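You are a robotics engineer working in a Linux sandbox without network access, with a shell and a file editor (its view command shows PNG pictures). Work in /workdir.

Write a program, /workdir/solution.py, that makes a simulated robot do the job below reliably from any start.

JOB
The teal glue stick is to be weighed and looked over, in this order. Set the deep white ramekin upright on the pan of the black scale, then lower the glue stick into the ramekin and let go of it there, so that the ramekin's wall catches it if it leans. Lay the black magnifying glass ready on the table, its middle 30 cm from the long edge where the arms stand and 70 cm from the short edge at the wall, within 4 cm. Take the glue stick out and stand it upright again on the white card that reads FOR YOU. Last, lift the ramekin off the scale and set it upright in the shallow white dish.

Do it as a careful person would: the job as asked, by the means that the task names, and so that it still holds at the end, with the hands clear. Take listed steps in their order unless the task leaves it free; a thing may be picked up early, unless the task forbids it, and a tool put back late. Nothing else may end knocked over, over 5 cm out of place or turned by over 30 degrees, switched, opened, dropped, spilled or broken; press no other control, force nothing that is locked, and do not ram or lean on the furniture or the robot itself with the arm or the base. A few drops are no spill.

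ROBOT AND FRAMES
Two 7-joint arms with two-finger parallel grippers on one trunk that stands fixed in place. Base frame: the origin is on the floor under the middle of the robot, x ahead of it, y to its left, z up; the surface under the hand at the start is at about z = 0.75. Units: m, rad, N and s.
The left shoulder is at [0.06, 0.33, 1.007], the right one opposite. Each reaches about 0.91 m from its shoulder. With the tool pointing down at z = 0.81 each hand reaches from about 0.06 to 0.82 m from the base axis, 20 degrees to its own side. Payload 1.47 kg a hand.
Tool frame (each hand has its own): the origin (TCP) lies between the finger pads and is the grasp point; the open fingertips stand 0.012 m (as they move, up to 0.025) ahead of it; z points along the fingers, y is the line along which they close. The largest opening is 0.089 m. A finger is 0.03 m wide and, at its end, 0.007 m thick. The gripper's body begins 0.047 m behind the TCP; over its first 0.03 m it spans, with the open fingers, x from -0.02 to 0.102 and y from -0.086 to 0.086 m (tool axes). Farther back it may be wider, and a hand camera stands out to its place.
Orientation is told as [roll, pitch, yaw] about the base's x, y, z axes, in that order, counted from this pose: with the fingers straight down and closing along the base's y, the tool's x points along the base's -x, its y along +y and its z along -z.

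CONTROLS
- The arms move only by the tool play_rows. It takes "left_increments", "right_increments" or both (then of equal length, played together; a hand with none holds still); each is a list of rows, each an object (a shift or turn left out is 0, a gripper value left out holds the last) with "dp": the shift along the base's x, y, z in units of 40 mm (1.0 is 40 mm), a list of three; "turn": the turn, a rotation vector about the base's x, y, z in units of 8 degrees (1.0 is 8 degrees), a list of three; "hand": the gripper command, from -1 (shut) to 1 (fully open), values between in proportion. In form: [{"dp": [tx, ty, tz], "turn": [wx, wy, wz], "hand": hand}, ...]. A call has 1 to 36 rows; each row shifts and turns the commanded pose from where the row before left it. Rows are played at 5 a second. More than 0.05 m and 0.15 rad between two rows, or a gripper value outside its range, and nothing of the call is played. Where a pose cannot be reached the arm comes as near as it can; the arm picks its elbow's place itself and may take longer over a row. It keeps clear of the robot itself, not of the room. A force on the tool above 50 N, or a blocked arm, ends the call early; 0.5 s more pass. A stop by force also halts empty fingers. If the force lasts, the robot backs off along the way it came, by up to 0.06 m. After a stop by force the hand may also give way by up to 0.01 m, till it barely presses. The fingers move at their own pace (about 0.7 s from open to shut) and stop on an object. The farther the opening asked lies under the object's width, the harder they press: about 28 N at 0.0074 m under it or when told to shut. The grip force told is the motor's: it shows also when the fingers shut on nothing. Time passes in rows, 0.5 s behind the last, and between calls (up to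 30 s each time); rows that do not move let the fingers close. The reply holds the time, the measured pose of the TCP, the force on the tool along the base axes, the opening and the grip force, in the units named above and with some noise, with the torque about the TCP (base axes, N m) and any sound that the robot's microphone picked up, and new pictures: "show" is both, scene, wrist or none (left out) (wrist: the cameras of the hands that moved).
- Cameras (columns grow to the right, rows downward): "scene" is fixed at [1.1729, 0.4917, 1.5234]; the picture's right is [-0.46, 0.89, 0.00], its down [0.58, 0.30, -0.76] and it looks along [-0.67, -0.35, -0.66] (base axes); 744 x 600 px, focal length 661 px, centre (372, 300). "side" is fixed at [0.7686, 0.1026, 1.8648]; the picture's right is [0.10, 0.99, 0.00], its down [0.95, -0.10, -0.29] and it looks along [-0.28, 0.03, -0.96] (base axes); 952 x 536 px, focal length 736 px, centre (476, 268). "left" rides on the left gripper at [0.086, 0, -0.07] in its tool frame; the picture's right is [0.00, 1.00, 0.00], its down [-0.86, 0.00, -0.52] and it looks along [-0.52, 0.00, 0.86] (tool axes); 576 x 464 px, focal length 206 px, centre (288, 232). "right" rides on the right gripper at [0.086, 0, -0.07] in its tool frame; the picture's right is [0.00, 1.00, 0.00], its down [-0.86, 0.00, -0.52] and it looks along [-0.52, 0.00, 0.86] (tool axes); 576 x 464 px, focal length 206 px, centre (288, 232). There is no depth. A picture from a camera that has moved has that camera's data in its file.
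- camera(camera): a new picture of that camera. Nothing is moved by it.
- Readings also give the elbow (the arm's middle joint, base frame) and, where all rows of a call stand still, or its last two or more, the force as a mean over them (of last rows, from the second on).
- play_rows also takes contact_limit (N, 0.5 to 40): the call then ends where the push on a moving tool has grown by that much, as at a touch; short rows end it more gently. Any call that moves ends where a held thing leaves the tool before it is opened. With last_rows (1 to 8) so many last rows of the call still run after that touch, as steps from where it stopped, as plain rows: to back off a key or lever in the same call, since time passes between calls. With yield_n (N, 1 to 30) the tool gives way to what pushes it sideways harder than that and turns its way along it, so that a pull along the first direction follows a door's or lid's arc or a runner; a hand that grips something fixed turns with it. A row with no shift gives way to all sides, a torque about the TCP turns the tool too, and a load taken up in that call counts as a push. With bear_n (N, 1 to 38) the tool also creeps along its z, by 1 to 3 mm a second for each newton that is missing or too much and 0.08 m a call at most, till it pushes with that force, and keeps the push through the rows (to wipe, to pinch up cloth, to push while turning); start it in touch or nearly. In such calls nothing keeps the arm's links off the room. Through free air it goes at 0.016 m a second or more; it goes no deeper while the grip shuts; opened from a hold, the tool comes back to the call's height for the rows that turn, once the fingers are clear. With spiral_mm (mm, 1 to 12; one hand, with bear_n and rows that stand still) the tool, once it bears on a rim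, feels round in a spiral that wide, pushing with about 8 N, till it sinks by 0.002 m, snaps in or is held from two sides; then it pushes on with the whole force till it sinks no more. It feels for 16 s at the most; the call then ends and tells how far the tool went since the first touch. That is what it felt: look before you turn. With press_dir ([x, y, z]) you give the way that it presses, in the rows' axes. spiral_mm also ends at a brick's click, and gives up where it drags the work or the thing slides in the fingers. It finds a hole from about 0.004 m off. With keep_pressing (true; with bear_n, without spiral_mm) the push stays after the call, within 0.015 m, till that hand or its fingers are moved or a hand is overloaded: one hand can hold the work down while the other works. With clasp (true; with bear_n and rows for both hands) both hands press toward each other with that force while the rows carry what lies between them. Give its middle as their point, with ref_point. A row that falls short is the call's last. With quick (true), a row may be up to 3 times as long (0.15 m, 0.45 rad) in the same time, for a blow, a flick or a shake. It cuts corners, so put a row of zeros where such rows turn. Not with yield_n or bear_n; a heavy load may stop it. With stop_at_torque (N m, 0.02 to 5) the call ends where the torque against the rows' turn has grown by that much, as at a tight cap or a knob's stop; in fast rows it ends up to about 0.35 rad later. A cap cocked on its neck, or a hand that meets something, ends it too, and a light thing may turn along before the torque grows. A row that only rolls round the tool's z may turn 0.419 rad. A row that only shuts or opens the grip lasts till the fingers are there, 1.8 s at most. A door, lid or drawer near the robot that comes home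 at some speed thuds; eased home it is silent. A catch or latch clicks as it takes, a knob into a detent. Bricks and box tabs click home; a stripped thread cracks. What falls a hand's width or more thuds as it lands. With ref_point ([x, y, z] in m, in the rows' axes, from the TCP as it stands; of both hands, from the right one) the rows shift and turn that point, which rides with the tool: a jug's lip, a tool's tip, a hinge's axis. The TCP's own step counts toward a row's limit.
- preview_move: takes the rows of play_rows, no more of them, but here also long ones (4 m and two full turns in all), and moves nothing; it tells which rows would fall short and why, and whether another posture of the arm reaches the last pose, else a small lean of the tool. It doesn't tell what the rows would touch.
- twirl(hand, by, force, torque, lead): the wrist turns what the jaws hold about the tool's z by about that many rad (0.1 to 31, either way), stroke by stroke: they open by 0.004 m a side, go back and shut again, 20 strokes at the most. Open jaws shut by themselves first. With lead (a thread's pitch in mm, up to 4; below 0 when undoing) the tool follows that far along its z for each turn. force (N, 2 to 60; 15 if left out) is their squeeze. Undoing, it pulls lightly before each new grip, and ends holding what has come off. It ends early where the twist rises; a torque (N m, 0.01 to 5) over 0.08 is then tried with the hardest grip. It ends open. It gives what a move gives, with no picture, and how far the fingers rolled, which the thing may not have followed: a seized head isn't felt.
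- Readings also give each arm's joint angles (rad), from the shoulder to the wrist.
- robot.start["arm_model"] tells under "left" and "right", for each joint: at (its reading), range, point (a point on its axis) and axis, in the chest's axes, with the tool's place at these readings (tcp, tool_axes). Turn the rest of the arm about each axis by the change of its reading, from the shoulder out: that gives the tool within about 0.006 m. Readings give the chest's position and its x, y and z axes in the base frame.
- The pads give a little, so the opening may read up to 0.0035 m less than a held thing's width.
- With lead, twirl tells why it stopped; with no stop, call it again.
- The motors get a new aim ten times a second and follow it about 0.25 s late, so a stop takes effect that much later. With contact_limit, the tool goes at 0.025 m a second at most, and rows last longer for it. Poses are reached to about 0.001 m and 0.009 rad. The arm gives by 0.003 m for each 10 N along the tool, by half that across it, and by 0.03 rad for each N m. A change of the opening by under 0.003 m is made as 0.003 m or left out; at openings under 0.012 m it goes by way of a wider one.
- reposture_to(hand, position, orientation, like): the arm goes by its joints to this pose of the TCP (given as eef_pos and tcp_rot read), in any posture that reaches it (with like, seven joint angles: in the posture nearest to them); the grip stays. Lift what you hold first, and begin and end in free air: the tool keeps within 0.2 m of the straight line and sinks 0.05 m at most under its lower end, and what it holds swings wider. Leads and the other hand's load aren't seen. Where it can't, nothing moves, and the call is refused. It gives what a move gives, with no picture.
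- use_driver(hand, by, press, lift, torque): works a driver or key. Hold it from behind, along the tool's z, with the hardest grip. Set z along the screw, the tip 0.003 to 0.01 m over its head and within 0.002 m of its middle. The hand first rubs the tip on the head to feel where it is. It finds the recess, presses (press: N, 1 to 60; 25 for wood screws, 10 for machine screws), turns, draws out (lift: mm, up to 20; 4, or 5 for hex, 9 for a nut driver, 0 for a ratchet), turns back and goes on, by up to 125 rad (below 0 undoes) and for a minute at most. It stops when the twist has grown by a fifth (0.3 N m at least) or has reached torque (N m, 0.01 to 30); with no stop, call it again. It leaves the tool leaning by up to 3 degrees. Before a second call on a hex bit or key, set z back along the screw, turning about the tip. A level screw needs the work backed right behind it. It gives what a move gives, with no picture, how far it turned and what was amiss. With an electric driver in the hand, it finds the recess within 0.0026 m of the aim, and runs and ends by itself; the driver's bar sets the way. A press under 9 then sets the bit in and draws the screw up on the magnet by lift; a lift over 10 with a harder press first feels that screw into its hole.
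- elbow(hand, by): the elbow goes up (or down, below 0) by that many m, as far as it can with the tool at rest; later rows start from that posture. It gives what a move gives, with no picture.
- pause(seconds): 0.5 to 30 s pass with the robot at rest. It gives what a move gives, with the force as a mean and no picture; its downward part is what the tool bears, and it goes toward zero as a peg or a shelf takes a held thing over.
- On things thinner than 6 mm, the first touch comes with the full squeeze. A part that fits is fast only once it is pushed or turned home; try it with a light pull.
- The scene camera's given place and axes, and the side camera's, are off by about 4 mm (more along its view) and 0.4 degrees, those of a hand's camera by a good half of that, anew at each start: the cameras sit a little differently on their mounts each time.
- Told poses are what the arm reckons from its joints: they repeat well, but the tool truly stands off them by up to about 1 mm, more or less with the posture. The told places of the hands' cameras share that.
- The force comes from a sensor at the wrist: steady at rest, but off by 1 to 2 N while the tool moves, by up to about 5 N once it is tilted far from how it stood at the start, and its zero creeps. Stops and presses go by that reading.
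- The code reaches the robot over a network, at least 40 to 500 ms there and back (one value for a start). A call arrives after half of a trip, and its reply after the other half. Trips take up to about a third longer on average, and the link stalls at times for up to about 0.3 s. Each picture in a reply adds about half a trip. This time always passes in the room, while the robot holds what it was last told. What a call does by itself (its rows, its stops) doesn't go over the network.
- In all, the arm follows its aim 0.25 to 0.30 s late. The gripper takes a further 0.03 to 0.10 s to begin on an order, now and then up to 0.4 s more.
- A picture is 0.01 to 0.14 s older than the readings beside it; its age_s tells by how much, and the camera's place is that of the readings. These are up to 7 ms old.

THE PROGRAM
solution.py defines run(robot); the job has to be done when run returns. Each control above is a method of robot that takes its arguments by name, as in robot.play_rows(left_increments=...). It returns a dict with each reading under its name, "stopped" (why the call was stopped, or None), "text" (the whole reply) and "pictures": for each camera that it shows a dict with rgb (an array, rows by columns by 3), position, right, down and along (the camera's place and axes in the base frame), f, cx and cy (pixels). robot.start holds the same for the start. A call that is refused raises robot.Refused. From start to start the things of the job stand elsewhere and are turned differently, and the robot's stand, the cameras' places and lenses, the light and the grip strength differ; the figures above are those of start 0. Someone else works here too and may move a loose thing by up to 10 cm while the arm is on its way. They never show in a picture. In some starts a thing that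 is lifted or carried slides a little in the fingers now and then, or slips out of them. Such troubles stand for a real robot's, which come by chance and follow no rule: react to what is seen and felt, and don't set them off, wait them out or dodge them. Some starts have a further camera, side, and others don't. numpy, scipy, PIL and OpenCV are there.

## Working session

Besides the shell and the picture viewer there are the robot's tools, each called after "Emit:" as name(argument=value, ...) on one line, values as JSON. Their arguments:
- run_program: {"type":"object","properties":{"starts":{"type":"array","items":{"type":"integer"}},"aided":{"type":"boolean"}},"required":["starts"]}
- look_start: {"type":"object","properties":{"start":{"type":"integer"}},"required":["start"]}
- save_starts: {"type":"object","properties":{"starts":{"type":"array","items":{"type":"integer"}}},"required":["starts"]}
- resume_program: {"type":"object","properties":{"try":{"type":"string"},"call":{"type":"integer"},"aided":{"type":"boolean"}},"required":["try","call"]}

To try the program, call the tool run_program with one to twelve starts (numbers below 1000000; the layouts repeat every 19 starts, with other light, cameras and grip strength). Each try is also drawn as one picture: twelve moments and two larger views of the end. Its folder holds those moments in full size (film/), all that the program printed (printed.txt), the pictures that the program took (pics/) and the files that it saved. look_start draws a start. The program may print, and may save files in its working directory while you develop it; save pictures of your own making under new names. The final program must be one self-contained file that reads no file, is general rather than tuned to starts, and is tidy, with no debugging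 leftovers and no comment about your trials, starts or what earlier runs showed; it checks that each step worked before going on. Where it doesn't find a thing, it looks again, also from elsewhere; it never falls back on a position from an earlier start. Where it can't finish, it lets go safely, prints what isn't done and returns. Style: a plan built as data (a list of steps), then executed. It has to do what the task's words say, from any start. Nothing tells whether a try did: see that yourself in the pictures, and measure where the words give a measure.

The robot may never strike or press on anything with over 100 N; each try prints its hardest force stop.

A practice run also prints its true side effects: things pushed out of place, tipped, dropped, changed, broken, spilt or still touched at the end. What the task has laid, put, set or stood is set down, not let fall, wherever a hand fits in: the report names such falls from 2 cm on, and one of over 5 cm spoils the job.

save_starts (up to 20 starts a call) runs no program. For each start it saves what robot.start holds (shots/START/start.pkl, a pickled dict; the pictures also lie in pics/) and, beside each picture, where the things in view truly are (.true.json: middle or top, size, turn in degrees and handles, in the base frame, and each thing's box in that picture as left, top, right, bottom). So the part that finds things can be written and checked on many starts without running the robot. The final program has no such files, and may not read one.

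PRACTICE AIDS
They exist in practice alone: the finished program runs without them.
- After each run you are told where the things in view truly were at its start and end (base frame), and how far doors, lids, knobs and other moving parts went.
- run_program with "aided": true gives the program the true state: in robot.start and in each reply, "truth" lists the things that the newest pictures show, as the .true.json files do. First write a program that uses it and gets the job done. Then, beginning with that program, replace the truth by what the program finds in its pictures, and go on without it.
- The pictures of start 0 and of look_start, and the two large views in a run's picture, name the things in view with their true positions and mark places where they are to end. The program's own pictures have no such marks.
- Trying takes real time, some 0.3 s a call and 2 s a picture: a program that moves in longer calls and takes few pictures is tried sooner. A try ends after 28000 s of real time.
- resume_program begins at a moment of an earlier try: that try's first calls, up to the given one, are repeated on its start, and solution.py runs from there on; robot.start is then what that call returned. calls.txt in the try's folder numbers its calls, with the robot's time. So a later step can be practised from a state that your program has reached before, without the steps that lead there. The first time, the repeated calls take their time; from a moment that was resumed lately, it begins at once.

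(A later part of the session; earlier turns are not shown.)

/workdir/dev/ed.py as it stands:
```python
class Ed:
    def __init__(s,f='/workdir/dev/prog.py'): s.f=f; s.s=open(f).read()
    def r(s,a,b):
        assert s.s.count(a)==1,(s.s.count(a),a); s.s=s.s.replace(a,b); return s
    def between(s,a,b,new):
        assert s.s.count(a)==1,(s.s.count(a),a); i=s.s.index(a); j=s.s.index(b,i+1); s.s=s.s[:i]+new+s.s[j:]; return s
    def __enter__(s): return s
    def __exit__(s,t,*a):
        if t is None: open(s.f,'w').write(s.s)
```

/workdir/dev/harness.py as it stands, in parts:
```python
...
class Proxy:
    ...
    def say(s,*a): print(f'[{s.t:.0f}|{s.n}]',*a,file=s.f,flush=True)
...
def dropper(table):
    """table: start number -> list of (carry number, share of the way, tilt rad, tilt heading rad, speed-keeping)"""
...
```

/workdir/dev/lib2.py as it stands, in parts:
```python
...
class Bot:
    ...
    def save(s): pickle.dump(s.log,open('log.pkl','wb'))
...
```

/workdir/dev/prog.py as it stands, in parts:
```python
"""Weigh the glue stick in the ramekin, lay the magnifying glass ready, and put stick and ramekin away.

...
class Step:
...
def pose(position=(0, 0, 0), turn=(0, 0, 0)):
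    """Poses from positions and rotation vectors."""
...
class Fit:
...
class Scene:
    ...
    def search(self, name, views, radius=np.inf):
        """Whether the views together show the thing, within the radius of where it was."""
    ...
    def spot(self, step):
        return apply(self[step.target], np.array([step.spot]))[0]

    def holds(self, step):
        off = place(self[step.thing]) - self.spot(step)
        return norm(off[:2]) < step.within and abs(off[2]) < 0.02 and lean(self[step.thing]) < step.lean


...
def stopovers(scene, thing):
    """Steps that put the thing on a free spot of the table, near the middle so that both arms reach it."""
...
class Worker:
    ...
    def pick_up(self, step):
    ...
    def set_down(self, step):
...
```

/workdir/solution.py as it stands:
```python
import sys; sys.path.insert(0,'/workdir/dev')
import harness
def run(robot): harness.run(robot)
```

```bash
cd /workdir; for r in 011_start2 011_start3 011_start9 011_start12; do echo == $r; grep 'in hand\|GRASP lay\|False \[.*q[01]\|SEARCH' runs/$r/trace.txt | grep -v '|8\] SEARCH' | sed -e 's/\[ */[/g; s/  */ /g; s/magnifying glass/mag/; s/glue stick/glue/' | cut -c1-135;  grep -B3 'Done: set the ramekin in' runs/$r/trace.txt | grep confirm | sed -e 's/\[ */[/g; s/  */ /g'; done; grep -A8 'in hand magn' runs/011_start3/trace.txt | sed -e 's/\[ */[/g; s/  */ /g' | cut -c1-170
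```

```text
== 011_start2
[71|25] in hand ramekin [-38. -15. 44.] err [-1. -2. -0.] lean 0/5
[103|50] in hand glue [-1. 1. 78.] err [0. -2. -0.] lean 0/1
[114|59] GRASP lay the mag ready False ('left', array([0.592, 0.422, 0.778, -1.792, 0. , 0. ])) 0.1s
[123|66] confirm mag False [0.592 0.406 0.75 ] q0.72 s1.00 d1.3 err [50. 39. 0.] lean 0/0
[125|71] SEARCH mag (0.15,) True [0.542 0.368 0.75 ] q0.74 s0.82 d1.1 err [-0. 1. 0.] lean 0/0 0.4s
[125|72] GRASP lay the mag ready False ('left', array([0.539, 0.381, 0.778, -1.487, 0. , 0. ])) 0.0s
[147|89] in hand mag [-15. -2. 26.] err [0. -0. 1.] lean 3/0
[190|116] in hand glue [2. -2. 81.] err [-0. 0. -3.] lean 0/0
[223|141] in hand ramekin [-21. -35. 44.] err [1. -1. -2.] lean 0/0
[238|156] SEARCH mag (0.15,) True [0.7 0.142 0.75 ] q0.77 s1.00 d1.4 err [-0. -0. 0.] lean 0/0 0.5s
[241|161] SEARCH glue (0.15,) True [0.454 -0.401 0.752] q0.72 s1.00 d2.9 err [-1. 1. -1.] lean 0/0 0.2s
[243|166] SEARCH card (0.15,) True [0.454 -0.401 0.75 ] q0.94 s0.90 d2.9 err [-1. 0. 0.] lean 0/0 0.2s
[246|171] SEARCH ramekin (0.15,) True [0.525 -0.255 0.766] q0.78 s0.93 d1.5 err [1. -1. 0.] lean 0/0 0.3s
[248|176] SEARCH dish (0.15,) True [0.524 -0.254 0.75 ] q0.88 s0.47 d1.7 err [0. -0. 0.] lean 0/0 0.2s
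[233|149] confirm ramekin True [0.525 -0.255 0.766] q0.78 s0.93 d1.5 err [1. -1. 0.] lean 0/0
[233|149] confirm dish True [0.524 -0.254 0.75 ] q0.88 s0.47 d1.7 err [0. -0. 0.] lean 0/0
== 011_start3
[66|25] in hand ramekin [-29. -27. 43.] err [-1. -1. -0.] lean 0/0
[99|51] in hand glue [0. -0. 79.] err [-0. -1. -1.] lean 0/0
[110|60] GRASP lay the mag ready False ('left', array([0.492, 0.404, 0.778, -1.438, 0. , 0. ])) 0.0s
[123|70] confirm mag False [0.487 0.414 0.75 ] q0.62 s1.00 d1.2 err [0. -2. 0.] lean 0/0
[125|75] SEARCH mag (0.15,) True [0.487 0.415 0.75 ] q0.54 s1.00 d1.0 err [-0. -1. 0.] lean 0/0 0.5s
[135|81] in hand mag [-14. -1. 29.] err [0. -1. -2.] lean 0/0
[178|108] in hand glue [0. 0. 80.] err [0. -0. -1.] lean 0/0
[187|116] confirm glue False [0.56 -0.298 0.752] q0.00 s0.00 dinf err [0. -0. -1.] lean 0/0
[189|121] SEARCH glue (0.15,) True [0.561 -0.297 0.752] q0.58 s1.00 d1.7 err [1. 1. -1.] lean 0/0 1.2s
[212|138] in hand ramekin [-12. -37. 42.] err [0. -3. 2.] lean 0/0
[229|153] SEARCH mag (0.15,) True [0.703 0.191 0.75 ] q0.70 s1.00 d1.4 err [1. -1. 0.] lean 0/0 0.4s
[231|158] SEARCH glue (0.15,) True [0.561 -0.297 0.752] q0.58 s1.00 d1.7 err [1. 1. -1.] lean 0/0 0.9s
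[235|163] SEARCH card (0.15,) True [0.56 -0.298 0.75 ] q0.92 s0.82 d1.7 err [0. 0. 0.] lean 0/0 0.5s
[238|168] SEARCH ramekin (0.15,) True [0.553 -0.15 0.766] q0.70 s0.93 d1.5 err [0. 0. 0.] lean 0/2 0.4s
[240|173] SEARCH dish (0.15,) True [0.554 -0.151 0.75 ] q0.88 s0.53 d1.6 err [-0. -0. 0.] lean 0/0 0.2s
[223|146] confirm ramekin True [0.553 -0.15 0.766] q0.70 s0.93 d1.5 err [0. 0. 0.] lean 0/2
[223|146] confirm dish True [0.554 -0.151 0.75 ] q0.88 s0.53 d1.6 err [-0. -0. 0.] lean 0/0
== 011_start9
[66|25] in hand ramekin [-28. -27. 41.] err [-1. -0. 2.] lean 0/0
[95|50] in hand glue [-1. 0. 78.] err [0. -0. -0.] lean 0/0
[105|59] GRASP lay the mag ready False ('left', array([0.473, 0.454, 0.778, 0.182, 0. , 0. ])) 0.0s
[128|76] in hand mag [-15. -2. 25.] err [-0. 1. 2.] lean 3/1
[167|103] in hand glue [0. -0. 81.] err [-0. 1. -2.] lean 0/0
[199|128] in hand ramekin [-20. -36. 52.] err [-0. 0. -1.] lean 0/0
[212|143] SEARCH mag (0.15,) True [0.697 0.137 0.75 ] q0.74 s1.00 d1.4 err [-1. 0. 0.] lean 0/0 0.4s
[214|148] SEARCH glue (0.15,) True [0.553 -0.207 0.752] q0.62 s1.00 d1.7 err [0. 0. -1.] lean 0/0 0.8s
[216|153] SEARCH card (0.15,) True [0.553 -0.207 0.75 ] q0.95 s0.93 d1.7 err [-0. 0. 0.] lean 0/0 0.3s
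[218|158] SEARCH ramekin (0.15,) True [0.566 -0.383 0.766] q0.78 s0.93 d1.6 err [0. -0. 0.] lean 0/1 0.3s
[220|163] SEARCH dish (0.15,) True [0.566 -0.383 0.75 ] q0.87 s0.47 d1.7 err [0. 1. 0.] lean 0/0 0.2s
[208|136] confirm ramekin True [0.566 -0.383 0.766] q0.78 s0.93 d1.6 err [0. -0. 0.] lean 0/1
[208|136] confirm dish True [0.566 -0.383 0.75 ] q0.87 s0.47 d1.7 err [0. 1. 0.] lean 0/0
== 011_start12
[66|25] in hand ramekin [-19. -36. 46.] err [-1. -0. -1.] lean 0/0
[99|51] in hand glue [1. -1. 81.] err [-2. -0. -2.] lean 0/0
[111|60] GRASP lay the mag ready False ('left', array([0.435, 0.272, 0.778, 1.636, 0. , 0. ])) 0.1s
[138|76] in hand mag [-15. 1. 28.] err [-2. -1. -0.] lean 3/1
[182|103] in hand glue [-0. 1. 80.] err [-0. -1. -1.] lean 0/0
[192|111] confirm glue False [0.61 -0.099 0.752] q0.00 s0.00 dinf err [-1. -1. -1.] lean 0/0
[193|116] SEARCH glue (0.15,) True [0.611 -0.098 0.752] q0.59 s1.00 d1.7 err [-0. -0. -1.] lean 0/0 1.0s
[218|133] in hand ramekin [-20. -35. 43.] err [-0. 0. -0.] lean 0/0
[234|148] SEARCH mag (0.15,) True [0.695 0.187 0.75 ] q0.76 s1.00 d1.4 err [-3. 0. 0.] lean 0/0 0.4s
[237|153] SEARCH glue (0.15,) True [0.611 -0.098 0.752] q0.59 s1.00 d1.7 err [-0. -0. -1.] lean 0/0 0.2s
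[239|158] SEARCH card (0.15,) True [0.611 -0.099 0.75 ] q0.94 s0.93 d1.7 err [-0. -0. 0.] lean 0/0 0.3s
[242|163] SEARCH ramekin (0.15,) True [0.553 -0.308 0.766] q0.71 s0.93 d1.5 err [0. 1. 0.] lean 0/0 0.3s
[245|168] SEARCH dish (0.15,) True [0.553 -0.308 0.75 ] q0.86 s0.50 d1.6 err [-0. 1. 0.] lean 0/0 0.2s
[229|141] confirm ramekin True [0.553 -0.308 0.766] q0.71 s0.93 d1.5 err [0. 1. 0.] lean 0/0
[229|141] confirm dish True [0.553 -0.308 0.75 ] q0.86 s0.50 d1.6 err [-0. 1. 0.] lean 0/0
[135|81] in hand magnifying glass [-14. -1. 29.] err [0. -1. -2.] lean 0/0
[135|82] landing lay the magnifying glass ready False [0.712 0.181 0.779 -0.556 -0.009 -0.003] 0.0s
[136|83] rows left 1 [0.712 0.182 0.813] w 0.0199 F [0.2, -0.2, -1.0] q [0.6, 1.0, -0.7, 1.2, 0.6, 1.2, -0.8] 
[139|84] rows left 19 [0.712 0.182 0.777] w 0.0199 F [0.6, 0.3, 0.0] q [0.6, 1.0, -0.7, 1.2, 0.6, 1.1, -0.9] stopped in row 11 (left hand): the force on t
[140|85] rows left 10 [0.713 0.181 0.777] w 0.0199 F [0.3, -0.1, 0.0] q [0.6, 1.0, -0.7, 1.2, 0.6, 1.1, -0.9] stopped in row 3 (left hand): the force on th
[142|86] rows left 1 [0.713 0.181 0.777] w 0.0459 F [0.5, 0.0, -0.1] q [0.6, 1.0, -0.7, 1.2, 0.6, 1.1, -0.9] 
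[144|87] rows left 6 [0.712 0.182 0.857] w 0.0459 F [0.4, 0.1, -0.3] q [0.6, 0.9, -0.7, 1.2, 0.6, 1.2, -0.8] 
[145|89] confirm magnifying glass True [0.703 0.191 0.75 ] q0.70 s1.00 d1.4 err [1. -1. 0.] lean 0/0
[145|89] >> Done: lay the magnifying glass ready
```

```bash
cd /workdir; cp dev/prog.py solution.py
```

```text
(no output)
```

Emit:
run_program(starts=[109,110,111,112,113])

```text
start 109: the program ran to its end; ended at 232 s after 163 calls; force stops 0; side effects: none; picture: runs/012_start109/film.png
truly, at the start (base frame, m): bead bowl middle [0.637, 0.244, 0.773], turned -135.0 degrees; bead scale pan top [0.528, 0.04, 0.768], turned -90.0 degrees; glue stick middle [0.712, 0.135, 0.798], turned 109.0 degrees; magnifying glass middle [0.416, 0.408, 0.759], turned -98.0 degrees; craft table top [0.87, 0.04, 0.75], turned 90.0 degrees; gift card middle [0.482, -0.29, 0.751], turned 107.0 degrees; dish top [0.438, -0.138, 0.758], turned -55.0 degrees; bead scale tare button middle [0.424, -0.015, 0.769], slid to -0.0 (shut 0.0, open 0.002); bead dish middle [0.438, -0.138, 0.762], turned -55.0 degrees; bead scale middle [0.51, 0.04, 0.759], turned -90.0 degrees; rubber stamp middle [0.63, -0.19, 0.786], turned -90.0 degrees
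truly, at the end (base frame, m): bead bowl middle [0.439, -0.138, 0.789], turned 177.0 degrees; bead scale pan top [0.528, 0.04, 0.768], turned -90.0 degrees; glue stick middle [0.482, -0.291, 0.801], turned 65.0 degrees; magnifying glass middle [0.651, 0.185, 0.759], turned -15.0 degrees; craft table top [0.87, 0.04, 0.75], turned 90.0 degrees; gift card middle [0.482, -0.29, 0.751], turned 107.0 degrees; dish top [0.439, -0.138, 0.758], turned -55.0 degrees; bead dish middle [0.439, -0.138, 0.762], turned -55.0 degrees; green travel loom middle [0.628, -0.298, 0.765], turned 178.0 degrees; box lid middle [0.66, -0.55, 0.782], turned 90.0 degrees; start key of the curing box middle [0.705, 0.625, 0.849], slid to -0.0 (shut 0.0, open 0.002); wired bead bangle middle [0.69, -0.395, 0.757], turned 130.0 degrees; rubber stamp middle [0.63, -0.19, 0.786], turned -90.0 degrees
truly, parts that move: bead scale tare button slides from 0 (shut) to 2 (open) mm: -0 at the start, -0 to -0 on the way, -0 at the end; start key of the curing box slides from 0 (shut) to 2 (open) mm: -0 at the start, -0 to -0 on the way, -0 at the end; press lever turns from 0 (shut) to 62 (open) degrees: -0 at the start, -0 to -0 on the way, -0 at the end; curing drawer slides from 0 (shut) to 115 (open) mm: 0 at the start, 0 to 0 on the way, 0 at the end; press ram slides from 0 (shut) to 22 (open) mm: 0 at the start, 0 to 0 on the way, 0 at the end; sliding die slides from 0 (shut) to 100 (open) mm: 0 at the start, 0 to 0 on the way, 0 at the end; bead box lid turns from 0 (shut) to 186 (open) degrees: 186 at the start, 186 to 186 on the way, 186 at the end; ink pad lid turns from 0 (shut) to 180 (open) degrees: 180 at the start, 180 to 180 on the way, 180 at the end
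Done: set the ramekin on the pan of the scale
Done: lower the glue stick into the ramekin
Done: lay the magnifying glass ready
Done: stand the glue stick on the card
Done: set the ramekin in the dish
The job is done.

start 110: the program ran to its end; ended at 233 s after 173 calls; force stops 0; side effects: none; picture: runs/012_start110/film.png
truly, at the start (base frame, m): bead bowl middle [0.676, 0.209, 0.773], turned -42.0 degrees; bead scale pan top [0.528, -0.01, 0.768], turned -90.0 degrees; glue stick middle [0.694, 0.082, 0.798], turned 172.0 degrees; magnifying glass middle [0.517, 0.472, 0.759], turned -56.0 degrees; craft table top [0.87, -0.01, 0.75], turned 90.0 degrees; gift card middle [0.451, -0.194, 0.751], turned 43.0 degrees; dish top [0.441, -0.376, 0.758], turned 117.0 degrees; bead scale tare button middle [0.424, -0.065, 0.769], slid to -0.0 (shut 0.0, open 0.002); bead scale middle [0.51, -0.01, 0.759], turned -90.0 degrees; rubber stamp middle [0.63, -0.24, 0.786], turned -90.0 degrees; ink pad middle [0.69, -0.14, 0.757], turned 90.0 degrees; bead dish middle [0.441, -0.376, 0.762], turned 117.0 degrees; green travel loom middle [0.628, -0.348, 0.765], turned 178.0 degrees; ink pad lid middle [0.764, -0.14, 0.754], turned to 180.0 degrees (shut 0.0, open 180.0)
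truly, at the end (base frame, m): bead bowl middle [0.443, -0.375, 0.789], turned -117.0 degrees; bead scale pan top [0.528, -0.01, 0.768], turned -90.0 degrees; glue stick middle [0.45, -0.193, 0.801], turned 142.0 degrees; magnifying glass middle [0.651, 0.142, 0.759], turned -30.0 degrees; craft table top [0.87, -0.01, 0.75], turned 90.0 degrees; gift card middle [0.451, -0.194, 0.751], turned 43.0 degrees; dish top [0.443, -0.376, 0.758], turned 117.0 degrees; bead dish middle [0.443, -0.376, 0.762], turned 117.0 degrees; green travel loom middle [0.628, -0.348, 0.765], turned 178.0 degrees; start key of the curing box middle [0.705, 0.575, 0.849], slid to -0.0 (shut 0.0, open 0.002); rubber stamp middle [0.63, -0.24, 0.786], turned -90.0 degrees; wired bead bangle middle [0.69, -0.445, 0.757], turned 130.0 degrees; box lid middle [0.66, -0.6, 0.782], turned 90.0 degrees
truly, parts that move: bead scale tare button slides from 0 (shut) to 2 (open) mm: -0 at the start, -0 to -0 on the way, -0 at the end; ink pad lid turns from 0 (shut) to 180 (open) degrees: 180 at the start, 180 to 180 on the way, 180 at the end; start key of the curing box slides from 0 (shut) to 2 (open) mm: -0 at the start, -0 to -0 on the way, -0 at the end; curing drawer slides from 0 (shut) to 115 (open) mm: 0 at the start, 0 to 0 on the way, 0 at the end; press lever turns from 0 (shut) to 62 (open) degrees: -0 at the start, -0 to -0 on the way, -0 at the end; press ram slides from 0 (shut) to 22 (open) mm: 0 at the start, 0 to 0 on the way, 0 at the end; bead box lid turns from 0 (shut) to 186 (open) degrees: 186 at the start, 186 to 186 on the way, 186 at the end; sliding die slides from 0 (shut) to 100 (open) mm: 0 at the start, 0 to 0 on the way, 0 at the end
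Done: set the ramekin on the pan of the scale
Done: lower the glue stick into the ramekin
Done: lay the magnifying glass ready
Done: stand the glue stick on the card
Done: set the ramekin in the dish
The job is done.

start 111: the program ran to its end; ended at 227 s after 168 calls; force stops 0; side effects: none; picture: runs/012_start111/film.png
truly, at the start (base frame, m): bead bowl middle [0.708, 0.224, 0.773], turned -33.0 degrees; bead scale pan top [0.528, 0.04, 0.768], turned -90.0 degrees; glue stick middle [0.372, 0.182, 0.798], turned 155.0 degrees; magnifying glass middle [0.494, 0.348, 0.759], turned -111.0 degrees; craft table top [0.87, 0.04, 0.75], turned 90.0 degrees; gift card middle [0.479, -0.156, 0.751], turned 83.0 degrees; dish top [0.514, -0.312, 0.758], turned 5.0 degrees; bead scale tare button middle [0.424, -0.015, 0.769], slid to -0.0 (shut 0.0, open 0.002); bead scale middle [0.51, 0.04, 0.759], turned -90.0 degrees; rubber stamp middle [0.63, -0.19, 0.786], turned -90.0 degrees; bead dish middle [0.514, -0.312, 0.762], turned 5.0 degrees; ink pad middle [0.69, -0.09, 0.757], turned 90.0 degrees
truly, at the end (base frame, m): bead bowl middle [0.516, -0.311, 0.789], turned -95.0 degrees; bead scale pan top [0.528, 0.04, 0.768], turned -90.0 degrees; glue stick middle [0.479, -0.156, 0.801], turned 140.0 degrees; magnifying glass middle [0.654, 0.188, 0.759], turned 135.0 degrees; craft table top [0.87, 0.04, 0.75], turned 90.0 degrees; gift card middle [0.479, -0.156, 0.751], turned 83.0 degrees; dish top [0.516, -0.311, 0.758], turned 5.0 degrees; bead dish middle [0.516, -0.311, 0.762], turned 5.0 degrees; green travel loom middle [0.628, -0.298, 0.765], turned 178.0 degrees; box lid middle [0.66, -0.55, 0.782], turned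 90.0 degrees; start key of the curing box middle [0.705, 0.625, 0.849], slid to -0.0 (shut 0.0, open 0.002); wired bead bangle middle [0.69, -0.395, 0.757], turned 130.0 degrees; rubber stamp middle [0.63, -0.19, 0.786], turned -90.0 degrees
truly, parts that move: bead scale tare button slides from 0 (shut) to 2 (open) mm: -0 at the start, -0 to -0 on the way, -0 at the end; start key of the curing box slides from 0 (shut) to 2 (open) mm: -0 at the start, -0 to -0 on the way, -0 at the end; press lever turns from 0 (shut) to 62 (open) degrees: -0 at the start, -0 to -0 on the way, -0 at the end; curing drawer slides from 0 (shut) to 115 (open) mm: 0 at the start, 0 to 0 on the way, 0 at the end; press ram slides from 0 (shut) to 22 (open) mm: 0 at the start, 0 to 0 on the way, 0 at the end; sliding die slides from 0 (shut) to 100 (open) mm: 0 at the start, 0 to 0 on the way, 0 at the end; bead box lid turns from 0 (shut) to 186 (open) degrees: 186 at the start, 186 to 186 on the way, 186 at the end; ink pad lid turns from 0 (shut) to 180 (open) degrees: 180 at the start, 180 to 180 on the way, 180 at the end
Done: set the ramekin on the pan of the scale
Done: lower the glue stick into the ramekin
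Done: lay the magnifying glass ready
Done: stand the glue stick on the card
Done: set the ramekin in the dish
The job is done.

start 112: the program ran to its end; ended at 310 s after 192 calls; force stops 0; side effects: none; picture: runs/012_start112/film.png
truly, at the start (base frame, m): bead bowl middle [0.652, 0.212, 0.773], turned 93.0 degrees; bead scale pan top [0.528, 0.04, 0.768], turned -90.0 degrees; glue stick middle [0.615, 0.31, 0.798], turned -95.0 degrees; magnifying glass middle [0.406, 0.372, 0.759], turned -108.0 degrees; craft table top [0.87, 0.04, 0.75], turned 90.0 degrees; gift card middle [0.398, -0.215, 0.751], turned 55.0 degrees; dish top [0.54, -0.14, 0.758], turned 90.0 degrees; bead dish middle [0.54, -0.14, 0.762], turned 90.0 degrees; bead scale middle [0.51, 0.04, 0.759], turned -90.0 degrees; bead scale tare button middle [0.424, -0.015, 0.769], slid to -0.0 (shut 0.0, open 0.002); rubber stamp middle [0.63, -0.19, 0.786], turned -90.0 degrees; ink pad middle [0.69, -0.09, 0.757], turned 90.0 degrees; ink pad lid middle [0.764, -0.09, 0.754], turned to 180.0 degrees (shut 0.0, open 180.0); green travel loom middle [0.628, -0.298, 0.765], turned 178.0 degrees; bead box lid middle [0.836, 0.121, 0.759], turned to 186.0 degrees (shut 0.0, open 186.0); press lever middle [0.807, 0.47, 0.94], turned to -0.0 degrees (shut 0.0, open 62.0)
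truly, at the end (base frame, m): bead bowl middle [0.541, -0.139, 0.789], turned 50.0 degrees; bead scale pan top [0.528, 0.04, 0.768], turned -90.0 degrees; glue stick middle [0.399, -0.216, 0.801], turned -127.0 degrees; magnifying glass middle [0.648, 0.186, 0.759], turned 133.0 degrees; craft table top [0.87, 0.04, 0.75], turned 90.0 degrees; gift card middle [0.398, -0.215, 0.751], turned 55.0 degrees; dish top [0.541, -0.139, 0.758], turned 90.0 degrees; green travel loom middle [0.628, -0.298, 0.765], turned 178.0 degrees; box lid middle [0.66, -0.55, 0.782], turned 90.0 degrees; start key of the curing box middle [0.705, 0.625, 0.849], slid to -0.0 (shut 0.0, open 0.002); wired bead bangle middle [0.69, -0.395, 0.757], turned 130.0 degrees; bead dish middle [0.541, -0.139, 0.762], turned 90.0 degrees
truly, parts that move: bead scale tare button slides from 0 (shut) to 2 (open) mm: -0 at the start, -0 to -0 on the way, -0 at the end; ink pad lid turns from 0 (shut) to 180 (open) degrees: 180 at the start, 180 to 180 on the way, 180 at the end; bead box lid turns from 0 (shut) to 186 (open) degrees: 186 at the start, 186 to 186 on the way, 186 at the end; press lever turns from 0 (shut) to 62 (open) degrees: -0 at the start, -0 to -0 on the way, -0 at the end; start key of the curing box slides from 0 (shut) to 2 (open) mm: -0 at the start, -0 to -0 on the way, -0 at the end; curing drawer slides from 0 (shut) to 115 (open) mm: 0 at the start, 0 to 0 on the way, 0 at the end; press ram slides from 0 (shut) to 22 (open) mm: 0 at the start, 0 to 0 on the way, 0 at the end; sliding die slides from 0 (shut) to 100 (open) mm: 0 at the start, 0 to 0 on the way, 0 at the end
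Done: set the ramekin on the pan of the scale
The glue stick has slid in the fingers, or its spot has shifted.
Done: lower the glue stick into the ramekin
Done: lay the magnifying glass ready
Done: stand the glue stick on the card
The ramekin is not where it was last seen.
Done: set the ramekin in the dish
The job is done.

start 113: the program ran to its end; ended at 270 s after 169 calls; force stops 0; side effects: none; picture: runs/012_start113/film.png
truly, at the start (base frame, m): bead bowl middle [0.508, 0.497, 0.773], turned -68.0 degrees; bead scale pan top [0.578, -0.01, 0.768], turned -90.0 degrees; glue stick middle [0.708, 0.104, 0.798], turned 78.0 degrees; magnifying glass middle [0.572, 0.277, 0.759], turned 118.0 degrees; craft table top [0.92, -0.01, 0.75], turned 90.0 degrees; gift card middle [0.446, -0.228, 0.751], turned -68.0 degrees; dish top [0.579, -0.246, 0.758], turned -92.0 degrees; bead scale tare button middle [0.474, -0.065, 0.769], slid to -0.0 (shut 0.0, open 0.002); bead scale middle [0.56, -0.01, 0.759], turned -90.0 degrees; bead dish middle [0.579, -0.246, 0.762], turned -92.0 degrees; rubber stamp middle [0.68, -0.24, 0.786], turned -90.0 degrees
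truly, at the end (base frame, m): bead bowl middle [0.579, -0.245, 0.789], turned -134.0 degrees; bead scale pan top [0.578, -0.01, 0.768], turned -90.0 degrees; glue stick middle [0.447, -0.228, 0.801], turned 48.0 degrees; magnifying glass middle [0.701, 0.138, 0.759], turned -14.0 degrees; craft table top [0.92, -0.01, 0.75], turned 90.0 degrees; gift card middle [0.446, -0.228, 0.751], turned -68.0 degrees; dish top [0.579, -0.246, 0.758], turned -93.0 degrees; bead dish middle [0.579, -0.246, 0.762], turned -93.0 degrees; green travel loom middle [0.678, -0.348, 0.765], turned 178.0 degrees
truly, parts that move: bead scale tare button slides from 0 (shut) to 2 (open) mm: -0 at the start, -0 to -0 on the way, -0 at the end; start key of the curing box slides from 0 (shut) to 2 (open) mm: -0 at the start, -0 to -0 on the way, -0 at the end; curing drawer slides from 0 (shut) to 115 (open) mm: 0 at the start, 0 to 0 on the way, 0 at the end; press lever turns from 0 (shut) to 62 (open) degrees: -0 at the start, -0 to -0 on the way, -0 at the end; press ram slides from 0 (shut) to 22 (open) mm: 0 at the start, 0 to 0 on the way, 0 at the end; sliding die slides from 0 (shut) to 100 (open) mm: 0 at the start, 0 to 0 on the way, 0 at the end; ink pad lid turns from 0 (shut) to 180 (open) degrees: 180 at the start, 180 to 180 on the way, 180 at the end; bead box lid turns from 0 (shut) to 186 (open) degrees: 186 at the start, 186 to 186 on the way, 186 at the end
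Done: set the ramekin on the pan of the scale
Done: lower the glue stick into the ramekin
Done: lay the magnifying glass ready
Done: stand the glue stick on the card
Done: set the ramekin in the dish
The job is done.
```

View /workdir/runs/012_start112/film.png

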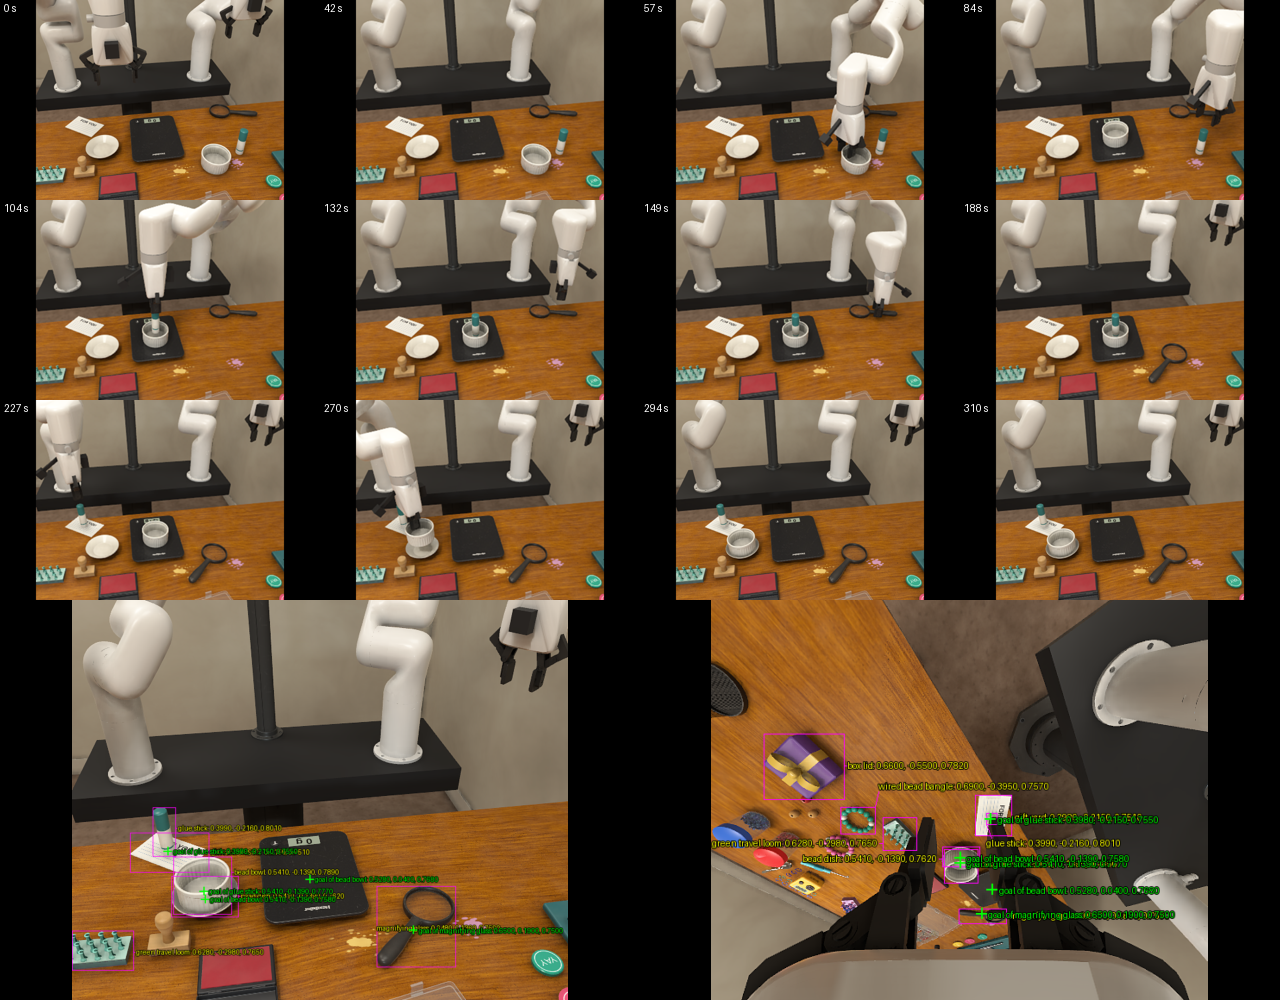

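```bash
cd /workdir/runs/012_start112; head -c 600 calls.txt; echo; wc -l calls.txt; ls pics | grep png | tr '\n' ' '
```

```text
1 8.1 s play_rows
2 10.2 s play_rows
3 17.0 s play_rows
4 18.4 s pause
5 18.8 s camera
6 19.4 s camera
7 20.1 s camera
8 20.7 s camera
9 41.6 s preview_move
10 45.2 s play_rows
11 46.8 s play_rows
12 48.2 s pause
13 48.6 s camera
14 50.4 s play_rows
15 51.8 s pause
16 52.3 s camera
17 56.1 s play_rows
18 57.5 s pause
19 57.9 s camera
20 59.7 s play_rows
21 60.1 s preview_move
22 61.9 s play_rows
23 65.2 s play_rows
24 66.6 s pause
25 67.0 s camera
26 67.9 s preview_move
27 69.1 s play_rows
28 72.2 s play_rows
29 73.6 s play_rows
30 74.9 s play_rows
31 77.1 s play_rows
32 78.5 s pause
33 78.9 s
192 calls.txt
000_left.png 000_right.png 000_scene.png 000_side.png 007_scene.png 008_right.png 009_left.png 010_side.png 017_left.png 021_left.png 025_left.png 032_left.png 042_left.png 048_left.png 052_left.png 056_left.png 063_left.png 070_left.png 079_left.png 086_left.png 089_left.png 092_scene.png 093_right.png 094_left.png 095_side.png 099_left.png 101_scene.png 102_right.png 103_left.png 104_side.png 111_left.png 120_left.png 128_right.png 132_right.png 135_right.png 142_right.png 151_right.png 156_right.png 160_right.png 162_scene.png 163_right.png 164_left.png 165_side.png 171_right.png 174_right.png 178_right.png 185_right.png 193_right.png 198_scene.png 199_right.png 200_left.png 201_side.png 203_scene.png 204_right.png 205_left.png 206_side.png 208_scene.png 209_right.png 210_left.png 211_side.png 213_scene.png 214_right.png 215_left.png 216_side.png 218_scene.png 219_right.png 220_left.png 221_side.png 
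```

```bash
cd /workdir/runs/012_start112/pics; python -c "
from PIL import Image
import numpy as np
n='063_left 070_left 079_left 156_right 160_right 171_right'.split()
ims=[np.array(Image.open(x+'.png').convert('RGB')) for x in n]
Image.fromarray(np.vstack([np.hstack(ims[:3]),np.hstack(ims[3:])])).resize((1400,752)).save('/workdir/dev/t.png')"; cat 160_right.json | head -c 700
```

```text
{"position": [0.5324, -0.0571, 0.9314], "right": [-0.8629, -0.5014, -0.0626], "down": [-0.4576, 0.7227, 0.518], "along": [-0.2145, 0.4756, -0.8531], "f": 205.5, "cx": 288.0, "cy": 232.0, "age_s": 0.106}
```

View /workdir/dev/t.png

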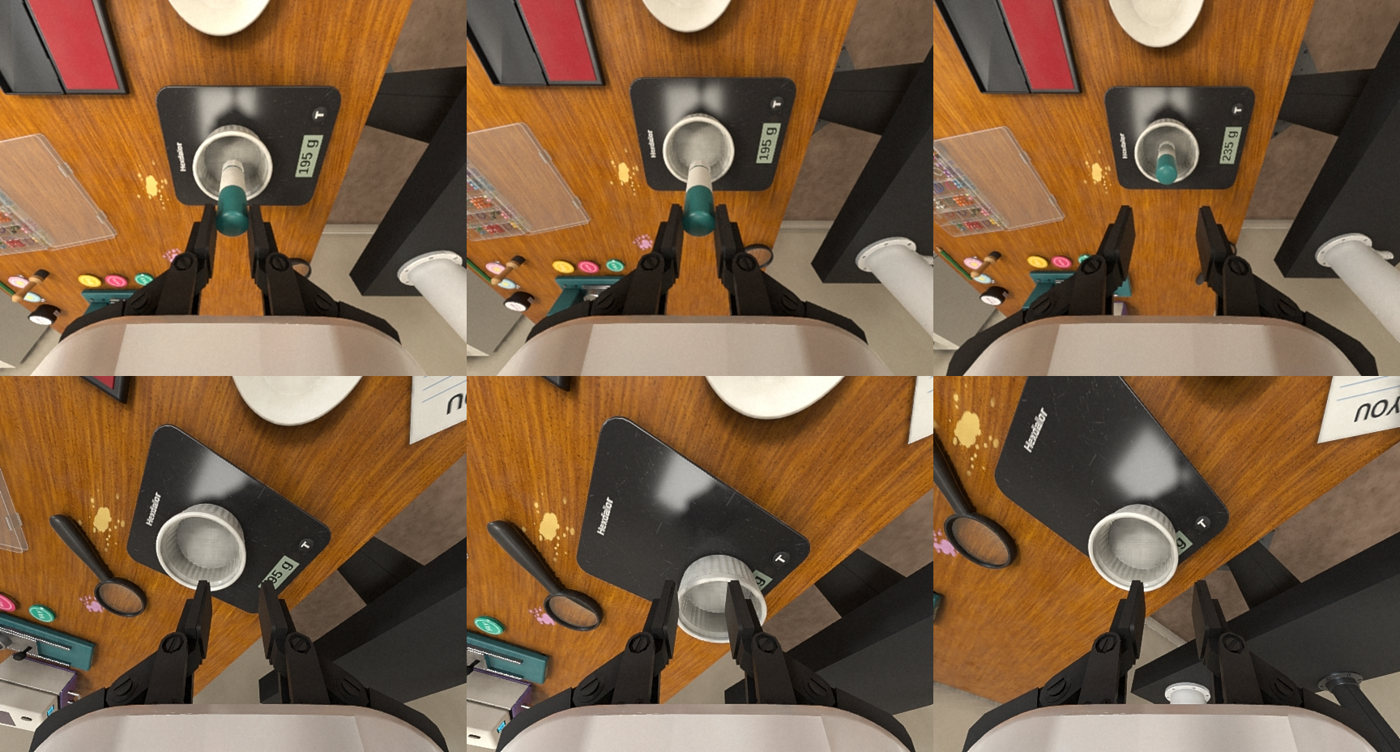

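```bash
cd /workdir/dev; cat > e4.py <<'EOF'
from ed import Ed
with Ed() as e:
    e.r('''    lying: bool = False  # on its side, with its top towards the robot


PLAN = [
    Step("set the ramekin on the pan of the scale", "ramekin", "scale", (0.018, 0, 0.018), 0.02),
    Step("lower the glue stick into the ramekin", "glue stick", "ramekin", (0, 0, 0.008), 0.035, lean=1.3),
''','''    lying: bool = False  # on its side, with its top towards the robot
    needs: "Step" = None  # an earlier step that still has to hold


ON_SCALE = Step("set the ramekin on the pan of the scale", "ramekin", "scale", (0.018, 0, 0.018), 0.02)
PLAN = [
    ON_SCALE,
    Step("lower the glue stick into the ramekin", "glue stick", "ramekin", (0, 0, 0.008), 0.035, lean=1.3, needs=ON_SCALE),
''')
    e.r('''                if not self.load:
                    self.pick_up(step)
''','''                if step.needs and not self.scene.holds(step.needs):
                    self.put_aside()
                    self.perform(step.needs, once_done=True)
                if not self.load:
                    self.pick_up(step)
''')
    e.r('''        if self.load:
            with suppress(*self.troubles):
                self.set_down(stopovers(self.scene, self.load.thing)[0])
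''','''        with suppress(*self.troubles):
            self.put_aside()
''')
    e.r('''    def perform(self''','''    def put_aside(self):
        if self.load:
            self.set_down(stopovers(self.scene, self.load.thing)[0])

    def perform(self''')
EOF
python e4.py; cat >> harness.py <<'EOF'

def startno():
    import os,re
    return int(re.search(r'start(\d+)',os.getcwd()).group(1))
def misplace(px):
    """first landing of the ramekin goes 5 cm off, while the program believes it is on its spot"""
    sd=Worker.set_down; st={'n':0}
    def f(self,step):
        if step is P.ON_SCALE and not st['n']:
            st['n']=1; sd(self,replace(step,spot=(0.05,0.03,0.018))); self.scene.known['ramekin']=Fit(pose(self.scene.spot(step)),0.8,1,0.01); px.say('MISPLACED'); return
        return sd(self,step)
    Worker.set_down=f
EOF
cd ..; cat > solution.py <<'EOF'
import sys; sys.path.insert(0,'/workdir/dev')
import harness
T={6:[(4,0.3,0.6,-1.5)],7:[(5,0.8,0,0)],14:[(2,0.5,0.7,0.0)],16:[(4,0.6,0.7,2.0)],18:[(1,0.8,0,0),(3,1.0,0.7,0.5)]}
def run(robot):
    s=harness.startno()
    harness.run(robot,harness.misplace if s==10 else harness.dropper(T),noside=s!=6)
EOF
```

```text
(no output)
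```

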